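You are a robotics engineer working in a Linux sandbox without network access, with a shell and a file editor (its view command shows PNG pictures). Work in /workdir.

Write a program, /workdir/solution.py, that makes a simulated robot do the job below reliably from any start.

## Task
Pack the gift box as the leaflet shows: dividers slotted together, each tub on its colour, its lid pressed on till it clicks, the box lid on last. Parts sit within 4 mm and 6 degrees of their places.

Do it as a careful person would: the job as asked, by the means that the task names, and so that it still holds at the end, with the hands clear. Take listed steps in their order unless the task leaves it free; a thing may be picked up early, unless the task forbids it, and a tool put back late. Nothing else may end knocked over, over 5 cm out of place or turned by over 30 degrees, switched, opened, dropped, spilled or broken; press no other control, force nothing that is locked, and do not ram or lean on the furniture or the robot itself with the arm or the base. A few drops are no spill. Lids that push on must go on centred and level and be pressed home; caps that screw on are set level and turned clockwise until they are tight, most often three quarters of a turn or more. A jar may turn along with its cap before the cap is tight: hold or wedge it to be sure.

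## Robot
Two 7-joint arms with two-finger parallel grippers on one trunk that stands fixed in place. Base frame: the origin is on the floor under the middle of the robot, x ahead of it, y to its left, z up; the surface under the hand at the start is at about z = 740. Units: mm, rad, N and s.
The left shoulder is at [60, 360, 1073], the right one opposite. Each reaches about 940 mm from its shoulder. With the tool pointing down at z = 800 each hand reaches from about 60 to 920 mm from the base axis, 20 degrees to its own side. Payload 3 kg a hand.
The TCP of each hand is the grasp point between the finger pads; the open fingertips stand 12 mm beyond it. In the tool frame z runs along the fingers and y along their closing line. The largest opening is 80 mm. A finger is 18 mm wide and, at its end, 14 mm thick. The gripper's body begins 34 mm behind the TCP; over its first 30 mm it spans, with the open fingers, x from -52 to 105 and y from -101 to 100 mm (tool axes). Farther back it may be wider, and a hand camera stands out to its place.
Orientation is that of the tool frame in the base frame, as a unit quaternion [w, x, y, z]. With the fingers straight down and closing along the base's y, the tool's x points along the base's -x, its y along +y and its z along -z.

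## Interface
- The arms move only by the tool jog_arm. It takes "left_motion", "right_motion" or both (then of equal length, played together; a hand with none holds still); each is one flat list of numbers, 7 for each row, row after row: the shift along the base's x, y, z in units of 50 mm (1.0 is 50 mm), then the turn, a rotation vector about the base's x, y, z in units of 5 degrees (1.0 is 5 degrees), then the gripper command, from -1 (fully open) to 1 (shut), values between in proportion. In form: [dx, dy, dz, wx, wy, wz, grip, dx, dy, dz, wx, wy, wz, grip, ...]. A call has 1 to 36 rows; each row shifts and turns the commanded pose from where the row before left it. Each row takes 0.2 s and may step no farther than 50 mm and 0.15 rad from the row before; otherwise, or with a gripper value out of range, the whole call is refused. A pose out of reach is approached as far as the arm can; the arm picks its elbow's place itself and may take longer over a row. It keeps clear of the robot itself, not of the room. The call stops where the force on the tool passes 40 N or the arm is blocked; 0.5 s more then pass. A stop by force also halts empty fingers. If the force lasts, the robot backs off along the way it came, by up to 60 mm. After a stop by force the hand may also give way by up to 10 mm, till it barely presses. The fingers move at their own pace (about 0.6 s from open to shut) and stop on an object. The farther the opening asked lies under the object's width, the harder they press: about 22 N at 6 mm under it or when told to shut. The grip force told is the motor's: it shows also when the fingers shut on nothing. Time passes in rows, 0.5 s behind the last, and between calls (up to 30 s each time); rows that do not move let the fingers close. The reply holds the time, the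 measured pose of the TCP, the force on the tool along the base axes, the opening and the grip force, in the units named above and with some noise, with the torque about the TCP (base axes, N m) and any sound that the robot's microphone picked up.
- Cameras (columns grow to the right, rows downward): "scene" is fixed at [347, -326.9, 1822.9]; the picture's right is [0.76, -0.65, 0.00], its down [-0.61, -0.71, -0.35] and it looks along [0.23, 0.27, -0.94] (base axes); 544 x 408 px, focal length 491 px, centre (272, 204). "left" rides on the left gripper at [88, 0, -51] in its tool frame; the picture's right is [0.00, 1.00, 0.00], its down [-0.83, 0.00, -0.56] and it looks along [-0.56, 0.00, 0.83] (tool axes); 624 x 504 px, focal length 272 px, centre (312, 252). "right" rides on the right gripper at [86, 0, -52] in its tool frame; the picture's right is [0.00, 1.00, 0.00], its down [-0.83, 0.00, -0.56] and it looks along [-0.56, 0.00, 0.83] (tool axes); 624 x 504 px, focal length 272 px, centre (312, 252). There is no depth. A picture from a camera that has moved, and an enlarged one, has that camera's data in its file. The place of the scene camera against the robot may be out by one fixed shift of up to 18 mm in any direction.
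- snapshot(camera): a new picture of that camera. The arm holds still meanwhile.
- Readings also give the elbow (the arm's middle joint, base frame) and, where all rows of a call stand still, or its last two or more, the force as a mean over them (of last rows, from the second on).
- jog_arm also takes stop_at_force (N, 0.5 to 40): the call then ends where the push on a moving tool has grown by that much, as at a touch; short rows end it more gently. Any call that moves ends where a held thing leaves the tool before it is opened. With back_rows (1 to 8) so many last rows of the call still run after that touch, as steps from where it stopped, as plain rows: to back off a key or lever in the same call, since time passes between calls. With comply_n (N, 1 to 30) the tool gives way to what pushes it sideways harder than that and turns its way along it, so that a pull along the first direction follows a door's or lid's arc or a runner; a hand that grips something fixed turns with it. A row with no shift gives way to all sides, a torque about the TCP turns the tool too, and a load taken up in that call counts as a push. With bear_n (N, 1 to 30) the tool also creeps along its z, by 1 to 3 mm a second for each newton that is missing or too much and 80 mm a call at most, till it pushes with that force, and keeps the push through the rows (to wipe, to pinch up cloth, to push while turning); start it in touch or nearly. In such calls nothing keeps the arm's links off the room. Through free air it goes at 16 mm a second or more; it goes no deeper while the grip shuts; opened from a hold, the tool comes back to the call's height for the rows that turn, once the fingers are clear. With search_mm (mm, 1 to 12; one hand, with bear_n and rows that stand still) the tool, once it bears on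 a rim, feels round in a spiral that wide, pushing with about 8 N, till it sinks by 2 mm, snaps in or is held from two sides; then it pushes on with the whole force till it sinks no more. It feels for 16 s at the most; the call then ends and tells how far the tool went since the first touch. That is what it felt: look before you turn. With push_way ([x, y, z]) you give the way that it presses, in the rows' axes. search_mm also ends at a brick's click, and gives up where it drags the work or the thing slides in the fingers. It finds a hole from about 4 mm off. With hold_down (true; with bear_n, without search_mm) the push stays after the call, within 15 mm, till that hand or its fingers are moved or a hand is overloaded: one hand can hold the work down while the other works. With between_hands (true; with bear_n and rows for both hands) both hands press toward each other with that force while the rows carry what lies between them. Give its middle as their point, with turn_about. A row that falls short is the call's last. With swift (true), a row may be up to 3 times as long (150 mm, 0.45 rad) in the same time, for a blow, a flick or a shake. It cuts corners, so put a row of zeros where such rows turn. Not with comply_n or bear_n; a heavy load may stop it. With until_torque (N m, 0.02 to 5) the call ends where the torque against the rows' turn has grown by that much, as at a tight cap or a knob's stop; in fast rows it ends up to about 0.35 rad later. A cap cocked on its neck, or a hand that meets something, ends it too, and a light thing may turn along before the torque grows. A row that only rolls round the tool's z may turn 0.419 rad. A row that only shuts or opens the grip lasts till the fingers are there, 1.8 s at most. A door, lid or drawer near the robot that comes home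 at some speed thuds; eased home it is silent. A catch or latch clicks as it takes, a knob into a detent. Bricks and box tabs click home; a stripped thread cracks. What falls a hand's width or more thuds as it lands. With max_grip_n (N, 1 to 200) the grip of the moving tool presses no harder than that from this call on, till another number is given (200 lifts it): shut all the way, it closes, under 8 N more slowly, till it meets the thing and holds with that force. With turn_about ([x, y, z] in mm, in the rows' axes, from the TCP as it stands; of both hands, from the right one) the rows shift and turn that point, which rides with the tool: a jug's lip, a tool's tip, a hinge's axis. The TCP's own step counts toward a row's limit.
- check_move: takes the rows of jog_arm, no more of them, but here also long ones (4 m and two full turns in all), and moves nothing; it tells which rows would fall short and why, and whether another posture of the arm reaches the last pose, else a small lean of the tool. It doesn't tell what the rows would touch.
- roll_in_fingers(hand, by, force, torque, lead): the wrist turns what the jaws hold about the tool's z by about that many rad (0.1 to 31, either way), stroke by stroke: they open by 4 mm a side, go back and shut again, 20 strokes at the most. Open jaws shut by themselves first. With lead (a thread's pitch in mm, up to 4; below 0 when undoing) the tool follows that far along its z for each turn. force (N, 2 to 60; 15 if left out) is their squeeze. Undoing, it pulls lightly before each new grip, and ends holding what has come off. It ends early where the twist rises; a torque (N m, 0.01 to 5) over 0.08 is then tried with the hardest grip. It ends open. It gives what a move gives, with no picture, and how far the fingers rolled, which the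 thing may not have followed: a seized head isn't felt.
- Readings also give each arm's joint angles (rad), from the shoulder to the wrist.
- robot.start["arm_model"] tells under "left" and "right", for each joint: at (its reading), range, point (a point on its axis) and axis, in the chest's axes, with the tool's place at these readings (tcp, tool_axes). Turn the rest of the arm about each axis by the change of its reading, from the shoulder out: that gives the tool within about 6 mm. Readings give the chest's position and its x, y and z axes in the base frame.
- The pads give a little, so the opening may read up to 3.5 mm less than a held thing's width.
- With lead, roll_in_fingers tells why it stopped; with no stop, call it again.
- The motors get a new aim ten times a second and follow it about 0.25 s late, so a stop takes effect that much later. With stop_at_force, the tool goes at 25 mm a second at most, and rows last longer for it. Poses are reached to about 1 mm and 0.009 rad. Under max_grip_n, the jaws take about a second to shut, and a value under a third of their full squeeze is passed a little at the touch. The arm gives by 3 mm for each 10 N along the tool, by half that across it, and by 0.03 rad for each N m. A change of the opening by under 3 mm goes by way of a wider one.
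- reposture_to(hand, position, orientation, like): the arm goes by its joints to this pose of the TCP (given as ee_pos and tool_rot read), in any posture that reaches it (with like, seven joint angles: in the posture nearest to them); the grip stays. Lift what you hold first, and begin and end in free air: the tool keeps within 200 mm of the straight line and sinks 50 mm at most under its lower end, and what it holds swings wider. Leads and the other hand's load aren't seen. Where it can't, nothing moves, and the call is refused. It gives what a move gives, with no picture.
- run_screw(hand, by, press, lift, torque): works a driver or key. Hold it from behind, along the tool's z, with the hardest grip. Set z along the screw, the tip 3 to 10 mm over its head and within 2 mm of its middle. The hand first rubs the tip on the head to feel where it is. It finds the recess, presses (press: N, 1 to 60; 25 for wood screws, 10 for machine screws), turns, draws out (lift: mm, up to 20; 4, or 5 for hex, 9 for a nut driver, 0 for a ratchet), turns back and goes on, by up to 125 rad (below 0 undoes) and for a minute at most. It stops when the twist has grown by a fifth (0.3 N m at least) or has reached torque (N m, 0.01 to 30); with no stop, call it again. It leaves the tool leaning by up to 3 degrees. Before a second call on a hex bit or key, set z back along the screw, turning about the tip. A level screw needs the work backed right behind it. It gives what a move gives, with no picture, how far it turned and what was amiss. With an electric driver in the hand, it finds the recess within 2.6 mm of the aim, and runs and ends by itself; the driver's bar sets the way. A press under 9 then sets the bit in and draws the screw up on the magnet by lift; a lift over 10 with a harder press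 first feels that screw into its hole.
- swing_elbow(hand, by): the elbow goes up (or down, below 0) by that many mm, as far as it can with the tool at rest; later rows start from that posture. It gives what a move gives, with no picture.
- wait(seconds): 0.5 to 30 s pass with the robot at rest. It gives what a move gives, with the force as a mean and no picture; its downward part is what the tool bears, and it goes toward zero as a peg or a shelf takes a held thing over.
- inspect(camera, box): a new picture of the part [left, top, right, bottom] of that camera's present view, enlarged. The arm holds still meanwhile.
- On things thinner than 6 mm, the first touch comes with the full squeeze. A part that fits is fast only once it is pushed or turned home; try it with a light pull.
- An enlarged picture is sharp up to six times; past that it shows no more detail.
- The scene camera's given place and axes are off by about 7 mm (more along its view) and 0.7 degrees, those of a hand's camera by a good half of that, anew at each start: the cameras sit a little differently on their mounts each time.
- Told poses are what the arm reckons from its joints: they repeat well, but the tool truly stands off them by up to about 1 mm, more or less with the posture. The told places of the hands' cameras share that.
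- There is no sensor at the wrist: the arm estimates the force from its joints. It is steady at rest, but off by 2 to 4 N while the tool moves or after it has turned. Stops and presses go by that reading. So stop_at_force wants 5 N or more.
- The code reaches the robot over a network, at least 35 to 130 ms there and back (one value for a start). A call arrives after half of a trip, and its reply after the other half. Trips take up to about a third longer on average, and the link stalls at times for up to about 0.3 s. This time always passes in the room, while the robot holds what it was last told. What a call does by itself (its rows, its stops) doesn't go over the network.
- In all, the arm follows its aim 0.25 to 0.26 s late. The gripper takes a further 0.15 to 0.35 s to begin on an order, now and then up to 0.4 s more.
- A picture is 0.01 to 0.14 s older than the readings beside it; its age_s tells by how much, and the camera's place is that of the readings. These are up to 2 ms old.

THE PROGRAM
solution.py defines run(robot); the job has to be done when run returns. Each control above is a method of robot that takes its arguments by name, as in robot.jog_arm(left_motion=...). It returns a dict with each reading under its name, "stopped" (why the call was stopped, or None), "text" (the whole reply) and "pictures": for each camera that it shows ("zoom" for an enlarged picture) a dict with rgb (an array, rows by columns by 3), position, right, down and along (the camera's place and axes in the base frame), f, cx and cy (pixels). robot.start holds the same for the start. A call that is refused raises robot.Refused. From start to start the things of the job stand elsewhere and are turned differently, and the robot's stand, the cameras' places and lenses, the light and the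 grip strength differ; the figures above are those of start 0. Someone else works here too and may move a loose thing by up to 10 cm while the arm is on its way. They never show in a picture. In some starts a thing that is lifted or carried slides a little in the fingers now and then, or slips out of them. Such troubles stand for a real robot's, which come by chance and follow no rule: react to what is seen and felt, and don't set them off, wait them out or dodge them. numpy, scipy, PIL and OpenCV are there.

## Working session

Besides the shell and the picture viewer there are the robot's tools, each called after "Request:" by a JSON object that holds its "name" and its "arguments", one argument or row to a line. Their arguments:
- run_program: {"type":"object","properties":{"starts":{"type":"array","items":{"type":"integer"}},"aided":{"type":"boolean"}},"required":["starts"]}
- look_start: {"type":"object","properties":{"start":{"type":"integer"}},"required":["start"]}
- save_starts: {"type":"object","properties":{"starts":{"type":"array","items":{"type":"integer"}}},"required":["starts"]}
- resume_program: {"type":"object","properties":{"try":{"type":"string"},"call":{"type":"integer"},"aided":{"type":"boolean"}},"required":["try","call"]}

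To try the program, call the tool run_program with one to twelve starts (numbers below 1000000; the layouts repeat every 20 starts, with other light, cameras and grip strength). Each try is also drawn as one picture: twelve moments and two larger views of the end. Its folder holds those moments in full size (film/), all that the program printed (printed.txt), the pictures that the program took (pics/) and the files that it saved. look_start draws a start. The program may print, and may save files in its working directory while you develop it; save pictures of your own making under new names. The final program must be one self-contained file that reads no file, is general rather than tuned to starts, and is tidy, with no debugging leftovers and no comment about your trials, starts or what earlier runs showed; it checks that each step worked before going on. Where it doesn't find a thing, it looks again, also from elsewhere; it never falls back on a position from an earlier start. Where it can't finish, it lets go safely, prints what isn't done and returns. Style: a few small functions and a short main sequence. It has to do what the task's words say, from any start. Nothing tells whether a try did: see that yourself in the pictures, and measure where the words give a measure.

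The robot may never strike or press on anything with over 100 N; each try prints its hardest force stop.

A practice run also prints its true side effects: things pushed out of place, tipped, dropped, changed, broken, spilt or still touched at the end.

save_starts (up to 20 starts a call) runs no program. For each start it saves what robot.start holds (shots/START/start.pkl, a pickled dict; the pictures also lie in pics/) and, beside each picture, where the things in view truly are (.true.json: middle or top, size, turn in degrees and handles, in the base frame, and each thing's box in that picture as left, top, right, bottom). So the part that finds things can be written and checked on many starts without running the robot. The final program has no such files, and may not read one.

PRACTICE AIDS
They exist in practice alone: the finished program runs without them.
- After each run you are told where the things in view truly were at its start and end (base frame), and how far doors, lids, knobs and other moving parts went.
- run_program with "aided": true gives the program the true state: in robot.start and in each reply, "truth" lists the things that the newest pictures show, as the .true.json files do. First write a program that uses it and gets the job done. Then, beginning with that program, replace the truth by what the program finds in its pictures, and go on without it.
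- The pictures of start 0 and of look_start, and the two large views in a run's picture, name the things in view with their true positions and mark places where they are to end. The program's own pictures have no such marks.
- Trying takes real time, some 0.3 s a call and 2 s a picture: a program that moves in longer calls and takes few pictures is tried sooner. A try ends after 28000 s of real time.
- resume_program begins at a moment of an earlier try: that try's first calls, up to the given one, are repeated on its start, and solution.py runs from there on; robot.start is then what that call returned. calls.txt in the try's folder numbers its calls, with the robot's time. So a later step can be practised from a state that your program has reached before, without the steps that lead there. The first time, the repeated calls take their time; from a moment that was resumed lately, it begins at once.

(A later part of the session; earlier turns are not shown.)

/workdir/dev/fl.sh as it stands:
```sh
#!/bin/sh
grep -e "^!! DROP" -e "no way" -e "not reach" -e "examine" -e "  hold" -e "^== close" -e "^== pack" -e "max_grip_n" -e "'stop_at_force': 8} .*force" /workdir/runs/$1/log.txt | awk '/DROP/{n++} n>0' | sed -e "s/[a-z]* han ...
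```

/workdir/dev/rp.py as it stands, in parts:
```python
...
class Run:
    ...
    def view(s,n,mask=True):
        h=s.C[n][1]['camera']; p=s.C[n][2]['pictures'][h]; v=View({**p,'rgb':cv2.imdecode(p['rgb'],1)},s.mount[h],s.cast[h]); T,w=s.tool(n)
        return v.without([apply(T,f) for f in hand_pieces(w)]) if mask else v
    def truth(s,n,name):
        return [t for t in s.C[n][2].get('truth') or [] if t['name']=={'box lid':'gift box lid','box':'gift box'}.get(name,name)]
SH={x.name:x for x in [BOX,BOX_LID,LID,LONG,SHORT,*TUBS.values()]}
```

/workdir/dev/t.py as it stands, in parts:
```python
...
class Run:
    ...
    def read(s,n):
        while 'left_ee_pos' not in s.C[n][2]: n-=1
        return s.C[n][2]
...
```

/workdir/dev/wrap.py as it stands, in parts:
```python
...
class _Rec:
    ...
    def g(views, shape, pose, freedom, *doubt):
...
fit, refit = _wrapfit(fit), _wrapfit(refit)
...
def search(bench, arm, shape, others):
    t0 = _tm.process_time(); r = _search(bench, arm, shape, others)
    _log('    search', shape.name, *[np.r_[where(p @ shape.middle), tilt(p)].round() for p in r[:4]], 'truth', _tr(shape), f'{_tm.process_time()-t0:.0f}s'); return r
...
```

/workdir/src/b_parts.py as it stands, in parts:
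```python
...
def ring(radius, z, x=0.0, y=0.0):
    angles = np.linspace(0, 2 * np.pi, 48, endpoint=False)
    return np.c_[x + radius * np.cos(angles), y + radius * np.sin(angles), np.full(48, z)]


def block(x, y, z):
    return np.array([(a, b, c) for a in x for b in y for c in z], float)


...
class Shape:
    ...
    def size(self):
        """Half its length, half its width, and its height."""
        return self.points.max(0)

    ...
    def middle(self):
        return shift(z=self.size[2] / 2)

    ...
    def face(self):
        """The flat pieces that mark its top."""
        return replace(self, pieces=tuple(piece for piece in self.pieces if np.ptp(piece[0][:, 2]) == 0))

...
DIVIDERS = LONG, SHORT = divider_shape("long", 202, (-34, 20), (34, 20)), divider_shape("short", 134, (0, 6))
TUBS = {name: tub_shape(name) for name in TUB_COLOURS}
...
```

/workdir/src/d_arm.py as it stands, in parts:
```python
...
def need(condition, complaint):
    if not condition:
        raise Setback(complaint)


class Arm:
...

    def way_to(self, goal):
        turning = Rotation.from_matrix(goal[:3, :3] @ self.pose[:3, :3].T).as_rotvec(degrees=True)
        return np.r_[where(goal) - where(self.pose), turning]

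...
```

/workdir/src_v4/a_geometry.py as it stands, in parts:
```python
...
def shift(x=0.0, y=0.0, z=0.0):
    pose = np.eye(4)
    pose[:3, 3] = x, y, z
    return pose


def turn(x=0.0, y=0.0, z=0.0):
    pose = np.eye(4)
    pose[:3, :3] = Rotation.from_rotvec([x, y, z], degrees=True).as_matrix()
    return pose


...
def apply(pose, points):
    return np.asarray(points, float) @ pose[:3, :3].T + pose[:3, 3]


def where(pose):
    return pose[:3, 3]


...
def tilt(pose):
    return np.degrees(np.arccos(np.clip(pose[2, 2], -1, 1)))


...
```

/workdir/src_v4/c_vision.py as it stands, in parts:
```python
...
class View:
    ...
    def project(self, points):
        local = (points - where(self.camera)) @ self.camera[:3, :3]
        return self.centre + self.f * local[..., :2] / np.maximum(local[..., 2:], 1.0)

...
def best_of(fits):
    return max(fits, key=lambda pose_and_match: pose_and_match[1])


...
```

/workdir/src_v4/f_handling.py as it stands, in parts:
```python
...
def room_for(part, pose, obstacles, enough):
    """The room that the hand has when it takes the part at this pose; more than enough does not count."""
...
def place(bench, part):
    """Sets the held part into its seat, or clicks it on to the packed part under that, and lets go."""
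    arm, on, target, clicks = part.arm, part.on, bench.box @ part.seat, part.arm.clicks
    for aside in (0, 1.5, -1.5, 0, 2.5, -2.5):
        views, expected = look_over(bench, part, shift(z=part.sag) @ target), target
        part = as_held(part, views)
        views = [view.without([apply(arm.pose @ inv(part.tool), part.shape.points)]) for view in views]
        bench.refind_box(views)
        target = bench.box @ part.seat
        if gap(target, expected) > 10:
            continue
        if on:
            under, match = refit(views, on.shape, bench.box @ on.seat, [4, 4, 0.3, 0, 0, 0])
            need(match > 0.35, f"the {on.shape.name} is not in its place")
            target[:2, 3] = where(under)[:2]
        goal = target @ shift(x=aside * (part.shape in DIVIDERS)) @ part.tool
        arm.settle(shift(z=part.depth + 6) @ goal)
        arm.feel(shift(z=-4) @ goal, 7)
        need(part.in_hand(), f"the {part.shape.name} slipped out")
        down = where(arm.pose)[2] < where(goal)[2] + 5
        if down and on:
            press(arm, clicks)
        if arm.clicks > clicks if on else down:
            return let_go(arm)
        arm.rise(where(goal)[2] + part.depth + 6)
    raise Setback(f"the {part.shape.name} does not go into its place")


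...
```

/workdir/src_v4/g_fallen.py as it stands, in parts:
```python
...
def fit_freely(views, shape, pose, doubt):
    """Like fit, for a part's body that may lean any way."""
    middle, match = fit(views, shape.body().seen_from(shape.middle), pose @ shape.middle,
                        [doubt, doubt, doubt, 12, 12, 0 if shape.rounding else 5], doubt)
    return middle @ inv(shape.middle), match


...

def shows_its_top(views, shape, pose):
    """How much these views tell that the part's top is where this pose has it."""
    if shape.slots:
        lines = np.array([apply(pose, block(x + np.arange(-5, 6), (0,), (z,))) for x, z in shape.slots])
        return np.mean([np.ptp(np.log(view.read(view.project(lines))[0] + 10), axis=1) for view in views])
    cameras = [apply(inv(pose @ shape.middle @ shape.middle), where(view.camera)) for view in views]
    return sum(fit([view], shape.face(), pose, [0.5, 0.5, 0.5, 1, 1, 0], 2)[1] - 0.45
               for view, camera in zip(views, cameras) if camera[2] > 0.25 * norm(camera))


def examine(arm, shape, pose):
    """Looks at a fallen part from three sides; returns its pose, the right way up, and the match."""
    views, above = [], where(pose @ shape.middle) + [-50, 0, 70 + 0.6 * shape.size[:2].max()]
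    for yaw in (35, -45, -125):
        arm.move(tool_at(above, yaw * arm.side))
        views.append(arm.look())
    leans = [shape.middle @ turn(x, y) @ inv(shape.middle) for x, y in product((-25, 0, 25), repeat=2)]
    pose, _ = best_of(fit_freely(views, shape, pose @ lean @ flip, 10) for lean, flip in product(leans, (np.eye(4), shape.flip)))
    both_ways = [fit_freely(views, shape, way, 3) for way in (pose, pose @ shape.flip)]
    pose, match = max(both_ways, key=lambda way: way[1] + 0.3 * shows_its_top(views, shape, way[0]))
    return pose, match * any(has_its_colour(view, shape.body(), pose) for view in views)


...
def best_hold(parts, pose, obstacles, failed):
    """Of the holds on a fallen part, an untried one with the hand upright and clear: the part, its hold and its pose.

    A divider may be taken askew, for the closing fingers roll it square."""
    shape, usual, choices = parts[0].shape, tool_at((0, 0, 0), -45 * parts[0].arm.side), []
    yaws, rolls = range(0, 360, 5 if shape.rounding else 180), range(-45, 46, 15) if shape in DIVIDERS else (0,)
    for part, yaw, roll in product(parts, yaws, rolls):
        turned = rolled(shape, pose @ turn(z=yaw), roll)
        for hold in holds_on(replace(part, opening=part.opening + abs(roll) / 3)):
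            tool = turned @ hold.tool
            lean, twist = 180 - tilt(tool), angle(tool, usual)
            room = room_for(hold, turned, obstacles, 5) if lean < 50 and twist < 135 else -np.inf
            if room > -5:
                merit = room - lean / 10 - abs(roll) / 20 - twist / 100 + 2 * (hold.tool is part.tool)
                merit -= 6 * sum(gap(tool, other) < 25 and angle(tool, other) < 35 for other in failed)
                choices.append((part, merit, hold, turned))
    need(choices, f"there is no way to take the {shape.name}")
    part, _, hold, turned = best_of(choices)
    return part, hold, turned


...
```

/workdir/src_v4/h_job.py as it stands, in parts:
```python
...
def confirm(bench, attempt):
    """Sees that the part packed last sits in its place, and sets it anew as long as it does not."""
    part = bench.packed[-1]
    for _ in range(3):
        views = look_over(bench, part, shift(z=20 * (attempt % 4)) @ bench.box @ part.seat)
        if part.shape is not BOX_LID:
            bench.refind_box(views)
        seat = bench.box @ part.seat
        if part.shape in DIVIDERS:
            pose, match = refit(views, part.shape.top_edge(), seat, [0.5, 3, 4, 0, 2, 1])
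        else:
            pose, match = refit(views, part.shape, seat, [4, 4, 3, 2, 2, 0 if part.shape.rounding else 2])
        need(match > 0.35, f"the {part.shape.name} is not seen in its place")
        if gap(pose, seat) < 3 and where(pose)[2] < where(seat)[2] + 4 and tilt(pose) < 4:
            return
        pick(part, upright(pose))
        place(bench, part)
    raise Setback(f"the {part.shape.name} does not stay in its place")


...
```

```bash
cd /workdir && cat > dev/w2.py <<'E'
exec(open('/workdir/dev/rp.py').read())
import re
out=[]
for d in sorted(glob.glob('/workdir/runs/0[23]*_start*')):
    if not os.path.exists(d+'/mount.pkl'): continue
    L=open(d+'/log.txt').read()
    if not re.search(r'examine \w+ tub \[',L): continue
    r=Run(d); ns=[]
    for l in L.split('\n'):
        m=re.match(r'  #(\d+) snapshot',l)
        if m: ns.append(int(m[1]))
        m=re.match(r'    examine (\w+ tub) \[(.*?)\] tilt (\d+) m=(\S+)',l)
        if m:
            sh=SH[m[1]]; c=np.array(m[2].split(),float); ts=[t for t in r.truth(ns[-1],sh.name) if norm(c-t['centre'])<10]
            if not ts and r.truth(ns[-1],sh.name): continue
            if not ts and float(m[4])<.5: continue
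            V=[r.view(n) for n in ns[-3:]]; tt=ts[0]['tilt'] if ts else int(m[3])
            gs=[shift(*c)@turn(z=y)@turn(x=min(tt,180-tt))@inv(sh.middle) for y in (range(0,360,30) if 15<tt<165 else (0,))]
            pose,_=best_of(fit_freely(V,sh,g@f,10) for g in gs for f in (np.eye(4),sh.flip))
            both=[fit_freely(V,sh,w,3) for w in (pose,pose@sh.flip)]
            out.append(dict(run=r.name,ns=ns[-3:],shape=sh.name,both=both,tilt=tt,V=V))
pickle.dump(out,open('/workdir/dev/exam2.pkl','wb')); print(len(out),sorted(o['tilt'] for o in out))
E
time python dev/w2.py; cat > dev/w3.py <<'E'
LOAD='abcdefgh'
exec(open('/workdir/dev/t.py').read())
O=pickle.load(open('/workdir/dev/exam2.pkl','rb'))
def rough(V,sh,pose):
    out=[]
    for v in V:
        cam=apply(inv(pose@sh.middle@sh.middle),where(v.camera))
        if cam[2]>.25*norm(cam):
            pts=np.array([apply(pose,ring(r,sh.size[2])) for r in (6,10,14,17,20)]); rgb,seen=v.read(v.project(pts))
            if seen.mean()>.7:
                l=np.log(rgb[seen]+10); out.append(np.mean(np.percentile(l,85,axis=0)-np.percentile(l,15,axis=0)))
    return np.round(out,2)
for o in O:
    sh=SH[o['shape']] if 'SH' in dir() else TUBS[o['shape'].split()[0]]
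    b=sorted(o['both'],key=lambda w:abs(tilt(w[0])-o['tilt']))
    print(o['run'][:3],o['run'][9:],sh.name[:4],o['tilt'],*[f'| {tilt(p):.0f} m={m:.2f} top={shows_its_top(o["V"],sh,p):.2f} {rough(o["V"],sh,p)}' for p,m in b])
E
python dev/w3.py
```

```text
59 [0, 0, 0, 0, 0, 0, 0, 0, 0, 0, 0, 0, 0, 0, 0, 0, 0, 0, 0, 0, 0, 0, 0, 0, 0, 0, 1, 5, 12, 12, 34, 34, 34, 53, 90, 90, 90, 90, 90, 90, 90, 90, 90, 90, 90, 90, 90, 90, 90, 90, 90, 90, 90, 90, 90, 90, 90, 90, 180]
024 0 pist 90 | 91 m=0.65 top=0.00 [] | 87 m=0.55 top=0.01 [0.4]
024 0 pist 90 | 90 m=0.53 top=-0.15 [0.35] | 91 m=0.61 top=0.00 []
024 0 pist 90 | 89 m=0.49 top=-0.07 [0.35] | 92 m=0.64 top=0.00 []
024 0 pist 90 | 91 m=0.63 top=0.00 [] | 88 m=0.48 top=-0.13 [0.41 0.38]
024 0 pist 90 | 89 m=0.47 top=-0.07 [0.35] | 92 m=0.63 top=0.00 []
024 1 pist 0 | 3 m=0.66 top=1.26 [0.98 1.11 1.11] | 178 m=0.63 top=0.00 []
024 1 waln 90 | 90 m=0.59 top=0.00 [] | 91 m=0.71 top=0.12 [1.25]
024 1 waln 90 | 90 m=0.55 top=0.00 [] | 91 m=0.61 top=0.09 [1.21]
024 1 waln 90 | 90 m=0.57 top=0.00 [] | 91 m=0.61 top=0.09 [1.23]
024 1 waln 90 | 90 m=0.54 top=0.00 [] | 91 m=0.59 top=0.17 [1.11]
024 1 waln 90 | 91 m=0.62 top=0.14 [1.18] | 87 m=0.58 top=0.00 []
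024 2 pist 90 | 90 m=0.66 top=0.00 [] | 92 m=0.55 top=-0.32 [0.31]
024 2 pist 90 | 90 m=0.65 top=0.00 [] | 92 m=0.52 top=-0.26 [0.33]
024 2 pist 90 | 90 m=0.67 top=0.00 [] | 92 m=0.54 top=-0.27 [0.31]
024 2 pist 90 | 91 m=0.69 top=0.00 [] | 91 m=0.59 top=-0.35 [0.31]
024 2 pist 90 | 90 m=0.72 top=0.00 [] | 91 m=0.60 top=-0.28 [0.27]
024 2 pist 90 | 90 m=0.67 top=0.00 [] | 90 m=0.49 top=-0.04 [0.27]
024 2 pist 90 | 90 m=0.64 top=0.19 [0.36] | 91 m=0.50 top=-0.05 [0.23]
024 2 pist 90 | 90 m=0.53 top=-0.13 [0.29] | 91 m=0.61 top=0.15 [0.44]
024 3 pist 0 | 2 m=0.66 top=1.28 [1.11 0.99 0.97] | 178 m=0.67 top=0.00 []
024 3 pist 0 | 1 m=0.73 top=0.92 [1.02 0.96 0.93] | 179 m=0.65 top=0.00 []
024 3 waln 12 | 12 m=0.69 top=1.30 [1.07 1.06 0.95] | 166 m=0.53 top=0.00 []
024 3 almo 0 | 1 m=0.66 top=1.52 [0.87 0.85 0.86] | 178 m=0.52 top=0.00 []
024 3 date 0 | 1 m=0.73 top=1.06 [0.68 0.72 0.75] | 179 m=0.57 top=0.00 []
024 3 cash 0 | 1 m=0.67 top=1.49 [1.05 0.77 0.88] | 178 m=0.52 top=0.00 []
024 3 rais 0 | 1 m=0.67 top=1.56 [0.76 0.8  0.87] | 179 m=0.45 top=0.00 []
026 0 pist 90 | 91 m=0.67 top=0.00 [] | 91 m=0.75 top=0.23 [1.12]
026 0 waln 0 | 1 m=0.77 top=1.33 [1.06 1.05 1.01] | 180 m=0.66 top=0.00 []
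026 0 almo 90 | 90 m=0.61 top=0.00 [] | 91 m=0.74 top=0.31 [0.8]
026 0 date 0 | 1 m=0.78 top=1.27 [0.86 0.76 0.78] | 178 m=0.59 top=0.00 []
026 0 cash 0 | 1 m=0.74 top=1.27 [0.95 0.93 0.92] | 179 m=0.64 top=0.00 []
026 0 rais 90 | 90 m=0.46 top=-0.44 [0.4] | 91 m=0.62 top=0.00 []
026 1 pist 0 | 1 m=0.63 top=1.44 [0.93 1.15 1.16] | 178 m=0.53 top=0.00 []
026 1 waln 0 | 2 m=0.62 top=0.87 [0.97 0.89 1.08] | 176 m=0.47 top=0.00 []
026 1 almo 90 | 90 m=0.80 top=0.00 [] | 91 m=0.63 top=-0.62 [0.28 0.29]
026 1 date 0 | 1 m=0.76 top=1.24 [0.7  0.86 0.96] | 179 m=0.60 top=0.00 []
026 1 cash 0 | 1 m=0.65 top=1.47 [0.69 0.91 1.  ] | 177 m=0.57 top=0.00 []
026 1 rais 0 | 0 m=0.60 top=1.49 [0.74 0.93 0.96] | 179 m=0.47 top=0.00 []
026 2 pist 0 | 0 m=0.74 top=1.24 [0.94 0.89 0.98] | 178 m=0.64 top=0.00 []
026 2 waln 0 | 2 m=0.59 top=1.08 [1.   0.96 1.04] | 180 m=0.57 top=0.00 []
026 2 almo 0 | 2 m=0.69 top=1.08 [0.86 0.75 0.83] | 179 m=0.61 top=0.00 []
026 2 date 0 | 1 m=0.68 top=1.34 [0.59 0.53 0.61] | 179 m=0.64 top=0.00 []
026 2 cash 90 | 91 m=0.56 top=0.00 [] | 91 m=0.68 top=0.22 [0.88]
026 2 rais 0 | 2 m=0.69 top=1.16 [0.72 0.72 0.76] | 179 m=0.56 top=0.00 []
026 4 pist 0 | 0 m=0.69 top=1.19 [1.   0.92 0.95] | 177 m=0.64 top=0.00 []
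026 4 pist 0 | 1 m=0.65 top=1.27 [1.   0.94 1.03] | 177 m=0.60 top=0.00 []
026 4 waln 53 | 52 m=0.62 top=0.43 [0.96] | 130 m=0.49 top=0.00 []
026 4 almo 0 | 1 m=0.59 top=1.41 [0.78 0.91 1.07] | 177 m=0.47 top=0.00 []
026 4 date 0 | 2 m=0.71 top=1.16 [0.68 0.7  0.84] | 176 m=0.54 top=0.00 []
026 4 cash 90 | 91 m=0.65 top=0.00 [] | 89 m=0.72 top=0.38 [0.79 0.77]
026 4 cash 180 | 178 m=0.66 top=0.00 [] | 3 m=0.42 top=-1.24 [0.02 0.02 0.03]
026 4 cash 34 | 35 m=0.62 top=1.13 [0.67 0.83 0.85] | 148 m=0.49 top=0.00 []
026 4 cash 34 | 35 m=0.63 top=1.13 [0.7  0.9  0.84] | 147 m=0.49 top=0.00 []
026 4 cash 34 | 35 m=0.62 top=1.15 [0.68 0.85 0.87] | 147 m=0.54 top=0.00 []
027 5 waln 0 | 3 m=0.72 top=1.16 [1.03 0.82 0.98] | 178 m=0.60 top=0.00 []
033 41 pist 5 | 5 m=0.66 top=0.23 [0.98 0.99 1.15] | 180 m=0.54 top=0.00 []
033 41 waln 1 | 1 m=0.64 top=1.11 [0.97 0.97 1.08] | 179 m=0.44 top=0.00 []
034 5 almo 0 | 1 m=0.63 top=1.31 [0.96 0.75 0.92] | 178 m=0.58 top=0.00 []
034 5 cash 12 | 13 m=0.70 top=1.23 [0.82 0.69 0.92] | 168 m=0.63 top=0.00 []
real	0m34.207s
user	0m31.202s
sys	0m3.071s
```

```bash
cd /workdir && python - <<'E'
import glob,re,collections
N=collections.Counter(); S=collections.Counter(); runs=0
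for f in sorted(glob.glob('/workdir/runs/0[123]*/log.txt')):
    part=None; drop=False; L=open(f).read().split('\n'); ev=[]
    for i,l in enumerate(L):
        m=re.match(r'    pick (.*?) \[',l)
        if m: part=m[1] if not m[1].endswith(' tub') else 'tub'; N[part]+=1; at=i
        if l.startswith('!! SETBACK') and ('left the tool' in l or 'slipped out' in l) and part: S[part]+=1; ev.append((part,re.findall(r'row (\d+)',l),i-at))
    if ev: print(f.split('/')[-2],ev)
print(N,S)
E
grep -h -e "^!! SETBACK" runs/0{17,18,19,20,21,32,33}_*/log.txt | cut -c1-70 | sed -E 's/(pistachio|walnut|almond|date|cashew|raisin) //' | sort | uniq -c | sort -rn
```

```text
013_start5 [('long divider', ['8'], 6)]
013_start8 [('tub lid', [], 6)]
014_start19 [('tub', ['4'], 4)]
017_start10 [('tub', ['4'], 4)]
017_start18 [('tub', ['4'], 4)]
017_start27 [('tub', ['4'], 4), ('tub', ['4'], 4)]
021_start28 [('box lid', ['12'], 4)]
021_start37 [('tub', ['11'], 4)]
027_start5 [('tub', ['6'], 4)]
030_start10 [('short divider', ['11'], 4)]
033_start41 [('tub', ['6'], 5), ('tub', ['15'], 5)]
034_start5 [('tub', ['6'], 5), ('tub', ['6'], 5), ('tub', ['6'], 5)]
Counter({'tub': 513, 'tub lid': 464, 'short divider': 251, 'long divider': 137, 'box lid': 69}) Counter({'tub': 12, 'long divider': 1, 'tub lid': 1, 'box lid': 1, 'short divider': 1})
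      6 !! SETBACK the fingers met something beside the tub
      5 !! SETBACK the tub is not where it was
      5 !! SETBACK the left hand was stopped: stopped in row 4 (left hand): th
      5 !! SETBACK the box lid is not to be seen
      3 !! SETBACK no tub is to be seen
      2 !! SETBACK the tub lid is not where it was
      1 !! SETBACK the short divider is not seen in the hand
      1 !! SETBACK the right hand was stopped: stopped in row 12 (right hand):
      1 !! SETBACK the long divider is not seen in its place
      1 !! SETBACK the left hand was stopped: stopped in row 6 (left hand): th
      1 !! SETBACK the left hand was stopped: stopped in row 15 (left hand): t
      1 !! SETBACK the left hand was stopped: stopped in row 11 (left hand): t
      1 !! SETBACK the box lid is not where it wasgrep: runs/018_*/log.txt: No such file or directory
grep: runs/019_*/log.txt: No such file or directory
grep: runs/020_*/log.txt: No such file or directory
```

```bash
cd /workdir && python - <<'E'
def sub(f,a,b):
    s=open(f).read(); assert s.count(a)==1,(f,a,s.count(a)); open(f,'w').write(s.replace(a,b))
s=open('src/g_fallen.py').read(); a=s.index('def shows_its_top'); b=s.index('def examine')
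s=s[:a]+'''def shows_its_top(views, shape, pose):
    """How much these views tell that the part's top is where this pose has it: by slots, contents or markings."""
    def shades(view, lines):
        return np.log(view.read(view.project(apply(pose, lines)))[0] + 10)

    if shape.slots:
        lines = [block(x + np.arange(-5, 6), (0,), (z,)) for x, z in shape.slots]
        return np.mean([np.ptp(shades(view, lines), axis=1) for view in views])
    cameras = [apply(inv(pose @ shape.middle @ shape.middle), where(view.camera)) for view in views]
    views = [view for view, camera in zip(views, cameras) if camera[2] > 0.25 * norm(camera)]
    if shape in TUBS.values():
        mouth = [ring(radius, shape.size[2]) for radius in (6, 10, 14, 17, 20)]
        return sum(np.ptp(np.percentile(shades(view, mouth), (15, 85), axis=(0, 1)), axis=0).mean() - 0.5 for view in views)
    return sum(fit([view], shape.face(), pose, [0.5, 0.5, 0.5, 1, 1, 0], 2)[1] - 0.45 for view in views)


'''+s[b:]
open('src/g_fallen.py','w').write(s)
sub('src/f_handling.py','for aside in (0, 1.5, -1.5, 0, 2.5, -2.5):','for aside in [(0, 0), (-1.5, 0), (1.5, 0), (0, -1.2), (0, 1.2), (-2.5, 0), (2.5, 0)]:')
sub('src/f_handling.py','goal = target @ shift(x=aside * (part.shape in DIVIDERS)) @ part.tool','goal = (target @ shift(*aside) if part.shape in DIVIDERS else target) @ part.tool')
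sub('src/h_job.py','''        need(match > 0.35, f"the {part.shape.name} is not seen in its place")''','''        need(match > (0.5 if part.shape.rounding else 0.35), f"the {part.shape.name} is not seen in its place")''')
E
cat >> dev/w3.py <<'E'
E
python - <<'E'
LOAD='abcdefgh'
exec(open('/workdir/dev/t.py').read())
O=pickle.load(open('/workdir/dev/exam2.pkl','rb')); out=[]
for o in O:
    sh=TUBS[o['shape'].split()[0]]; b=sorted(o['both'],key=lambda w:abs(tilt(w[0])-o['tilt'])); s=[m+.3*shows_its_top(o['V'],sh,p) for p,m in b]
    out.append((o['tilt'],round(s[0]-s[1],2),round(b[0][1]-b[1][1],2)))
print(sorted(x[1] for x in out if x[0]!=90)); print([(float(x[1]),x[2]) for x in out if x[0]==90])
E
sh dev/sb.sh 034_start8 0 0 0; sh dev/fl.sh 034_start8 60 | tail -42
```

```text
[np.float64(0.11), np.float64(0.28), np.float64(0.33), np.float64(0.34), np.float64(0.35), np.float64(0.35), np.float64(0.37), np.float64(0.38), np.float64(0.39), np.float64(0.39), np.float64(0.41), np.float64(0.42), np.float64(0.46), np.float64(0.46), np.float64(0.46), np.float64(0.46), np.float64(0.46), np.float64(0.47), np.float64(0.47), np.float64(0.48), np.float64(0.49), np.float64(0.5), np.float64(0.5), np.float64(0.5), np.float64(0.5), np.float64(0.51), np.float64(0.51), np.float64(0.54), np.float64(0.58), np.float64(0.59), np.float64(0.61), np.float64(0.62), np.float64(0.63), np.float64(0.65), np.float64(0.67)]
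[(0.13, 0.1), (-0.13, -0.09), (-0.2, -0.15), (0.22, 0.16), (-0.2, -0.16), (-0.34, -0.12), (-0.27, -0.05), (-0.26, -0.04), (-0.23, -0.05), (0.24, 0.04), (0.17, 0.11), (0.18, 0.13), (0.19, 0.13), (0.16, 0.1), (0.18, 0.12), (0.25, 0.18), (0.17, 0.13), (-0.12, -0.07), (-0.26, -0.08), (-0.22, -0.13), (-0.19, -0.16), (0.3, 0.17), (-0.23, -0.12), (-0.24, -0.07)]
!! DROP 7 9 [([611, -77, 786], 24)]
 #239 right [619, -73.2, 851.1]  w 0 
 examine [609.9 -76.5 786.4] tilt 23 m=0.85 truth [([611, -77, 786], 24)]
 hold usual lean 23 yaw 122 open 61 room 0.2
 #263 right [612.4, -73.2, 795.3]  w 52.8 
== close_tub almond call 277
 #285 right [522.4, -517.9, 754.2]  w 52.4 
== close_tub date call 296
 #303 right [603.6, -364.9, 757.6]  w 52 
 #306 right [617.7, -27.2, 849.1]  w 0 
 #307 right [617.8, -27.2, 849.1]  w 0 
!! DROP 5 13 []
 #308 right [617.8, -27.2, 849.1]  w 0 
 examine [608.8 -204.7 761.5] tilt 1 m=0.71 truth []
 hold usual lean 1 yaw 43 open 61 room 7
 #333 right [609, -204.2, 771.1]  w 52.5 
== close_tub cashew call 346
 #353 right [522.7, -213, 758]  w 52 
 #356 right [685.8, 64.1, 851.2]  w 0 
 #357 right [685.8, 64.1, 851.2]  w 0 
!! DROP 18 22 [([680, 52, 786], 24)]
 #358 right [685.8, 64.1, 851.2]  w 0 
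 examine [679.3 52.1 786.2] tilt 24 m=0.73 truth [([680, 52, 786], 24)]
 hold usual lean 24 yaw 47 open 61 room 5.5
!! SETBACK the right hand does not reach
 examine [679.5 52.1 786.2] tilt 23 m=0.71 truth [([680, 52, 786], 24)]
 hold usual lean 23 yaw 86 open 61 room 4.5
!! SETBACK the right hand does not reach
 #430 right [597.8, -206.9, 757.3]  w 52.6 
 #463 right [663.2, 42.4, 808.7]  w 52.6 
 #484 right [598.7, -207.3, 757.7]  w 52.6 
 #513 right [659.7, 39.4, 810]  w 52.6 
 #535 right [599.6, -206, 758.2]  w 52.6 
 #564 right [657.8, 37.5, 811]  w 52.6 
 #585 right [600.2, -204.5, 758.2]  w 52.6 
 #597 right [679.1, 59.2, 849.3]  w 52.6 
 examine [674.4 52.6 781.5] tilt 40 m=0.69 truth [([675, 52, 781], 41)]
 hold usual lean 40 yaw 8 open 61 room 0.1
!! SETBACK the right hand does not reach
```

```bash
cd /workdir && python - <<'E'
import pickle,numpy as np
np.set_printoptions(precision=1,suppress=True,linewidth=200)
C=pickle.load(open('/workdir/runs/034_start8/calls.pkl','rb')); m=C[0][2]['arm_model']['right']
print({k:(v if k!='joints' else '') for k,v in m.items()} if isinstance(m,dict) else '')
J=m['joints'] if isinstance(m,dict) and 'joints' in m else m
for j in J: print(j)
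E
grep -B6 "does not reach" runs/034_start8/log.txt | cut -c1-140 | head -24
```

```text
{'at': [0.16581, 0.23876, 0.08098, 1.94831, -0.02339, 0.95487, 0.25674], 'range': [[-2.86234, 2.86234], [-1.72788, 1.72788], [-2.86234, 2.86234], [0.10472, 3.03687], [-2.86234, 2.86234], [-0.57596, 3.12414], [-3.64774, 2.07694]], 'point': [[60.0, -360.0, 0.0], [60.0, -360.0, 0.0], [133.7, -347.7, 307.0], [211.4, -327.9, 287.6], [561.1, -237.6, 133.2], [561.1, -237.6, 133.2], [646.2, -215.1, 26.2]], 'axis': [[0.0, 0.0, 1.0], [-0.165, 0.9863, 0.0], [0.2333, 0.039, 0.9716], [-0.242, 0.9701, 0.0191], [0.7894, 0.2084, -0.5774], [-0.2552, 0.9669, 0.0001], [0.0004, 0.0002, -1.0]], 'slides': [False, False, False, False, False, False, False], 'tcp': [646.3, -215.1, -73.8], 'tool_axes': [[-1.0, -0.0013, -0.0004], [-0.0013, 1.0, 0.0002], [0.0004, 0.0002, -1.0]]}
at
range
point
axis
slides
tcp
tool_axes
  #374 snapshot {'camera': 'right'}
  #376 snapshot {'camera': 'right'}
  #378 snapshot {'camera': 'right'}
    examine tub lid [679.3  52.1 786.2] tilt 24 m=0.73 truth [([680.0, 52.0, 786.0], 24)]
    hold usual lean 24 yaw 47 open 61 room 5.5
    pick tub lid [677.5  50.9 781.2] yaw 47 lean 0.0
!! SETBACK the right hand does not reach
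--
  #399 snapshot {'camera': 'right'}
  #401 snapshot {'camera': 'right'}
  #403 snapshot {'camera': 'right'}
    examine tub lid [679.5  52.1 786.2] tilt 23 m=0.71 truth [([680.0, 52.0, 786.0], 24)]
    hold usual lean 23 yaw 86 open 61 room 4.5
    pick tub lid [677.7  50.9 781.2] yaw 86 lean 0.0
!! SETBACK the right hand does not reach
--
  #621 snapshot {'camera': 'right'}
  #623 snapshot {'camera': 'right'}
  #625 snapshot {'camera': 'right'}
    examine tub lid [674.4  52.6 781.5] tilt 40 m=0.69 truth [([675.0, 52.0, 781.0], 41)]
    hold usual lean 40 yaw 8 open 61 room 0.1
    pick tub lid [671.7  50.3 777.3] yaw 8 lean 0.0
!! SETBACK the right hand does not reach
```

```bash
cd /workdir && python - <<'E'
def sub(f,a,b):
    s=open(f).read(); assert s.count(a)==1,(f,a,s.count(a)); open(f,'w').write(s.replace(a,b))
sub('src/d_arm.py','''    def way_to(self, goal):''','''    def reaches(self, goal):
        """Whether the wrist, 207 mm behind the tool and 88 mm off its axis, is within the arm's length."""
        x, y, z = where(inv(goal) @ self.shoulder)
        return norm([norm([x, y]) - 88, z + 207]) < 718

    def way_to(self, goal):''')
sub('src/g_fallen.py','''            room = room_for(hold, turned, obstacles, 5) if lean < 50 and twist < 135 else -np.inf
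''','''            possible = lean < 50 and twist < 135 and part.arm.reaches(tool)
            room = room_for(hold, turned, obstacles, 5) if possible else -np.inf
''')
E
cat > dev/fin.py <<'E'
# fin.py RUN... : true offsets of the packed parts in the box's frame, from the last truth of each, and insertion tries
import sys,glob,pickle,re,numpy as np
np.set_printoptions(precision=1,suppress=True,linewidth=200)
CELL={'cashew':(34,68),'almond':(34,0),'pistachio':(34,-68),'raisin':(-34,68),'date':(-34,0),'walnut':(-34,-68)}
for a in sys.argv[1:]:
  for d in sorted(glob.glob(f'/workdir/runs/{a}_*')):
    C=pickle.load(open(d+'/calls.pkl','rb')); L=open(d+'/log.txt').read(); E={}; lids={}
    for c in C:
        T=c[2].get('truth') or []; b=[t for t in T if t['name']=='gift box']
        if not b: continue
        b=b[0]; h=np.radians(b['yaw']+90); R=np.array([[np.cos(h),np.sin(h)],[-np.sin(h),np.cos(h)]])
        for t in T:
            p=R@(np.array(t['centre'][:2])-b['centre'][:2]); n=t['name']
            if n.endswith(' tub'): E[n[:4]]=(np.linalg.norm(p-CELL[n[:-4]]),t['centre'][2]-765,t['tilt'])
            elif n=='gift box lid': E['top']=(np.linalg.norm(p),t['centre'][2]-783,t['tilt'])
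            elif 'divider' in n and abs(p[1])<60 and abs(p[0])<30: E[n[0]+str(int(round(p[1]/34)))]=(np.linalg.norm(p-(0,34*round(p[1]/34))),t['centre'][2]-757,t['tilt'])
            elif n=='tub lid' and abs(p[1])<100 and abs(p[0])<70: k=min(CELL,key=lambda k:np.linalg.norm(p-CELL[k])); E['L'+k[:3]]=(np.linalg.norm(p-CELL[k]),t['centre'][2]-784,t['tilt'])
    tries=[(m.split()[0],m.count('fit as_held')) for m in L.split('\n== ')[1:]]
    ex=[f'{k}:{n}' for k,n in tries if n>(k!='confirm')]
    v=np.array(list(E.values())) if E else np.zeros((1,3))
    print(d.split('/')[-1],len(E),'worst',np.abs(v).max(0),max(E,key=lambda k:E[k][0]) if E else '',*ex)
E
python dev/fin.py 032 033; sh dev/build.sh
```

```text
032_start0 18 worst [14. 98.  2.] s0
032_start12 17 worst [14. 98.  1.] s0
032_start15 17 worst [15. 98.  0.] s-2
032_start18 17 worst [14. 97. 10.] s0
032_start3 18 worst [15. 98.  1.] s0
032_start7 17 worst [14.1 98.   1. ] s-2
033_start40 0 worst [0. 0. 0.] 
033_start41 0 worst [0. 0. 0.] 
033_start42 0 worst [0. 0. 0.] 
033_start43 0 worst [0. 0. 0.] 
033_start44 0 worst [0. 0. 0.] 
033_start45 0 worst [0. 0. 0.] 
033_start46 0 worst [0. 0. 0.] 
033_start47 0 worst [0. 0. 0.] 
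033_start48 0 worst [0. 0. 0.]  confirm:1
033_start49 0 worst [0. 0. 0.] 
033_start50 0 worst [0. 0. 0.] 
033_start51 0 worst [0. 0. 0.]  pack_divider:3 close_tub:2
```

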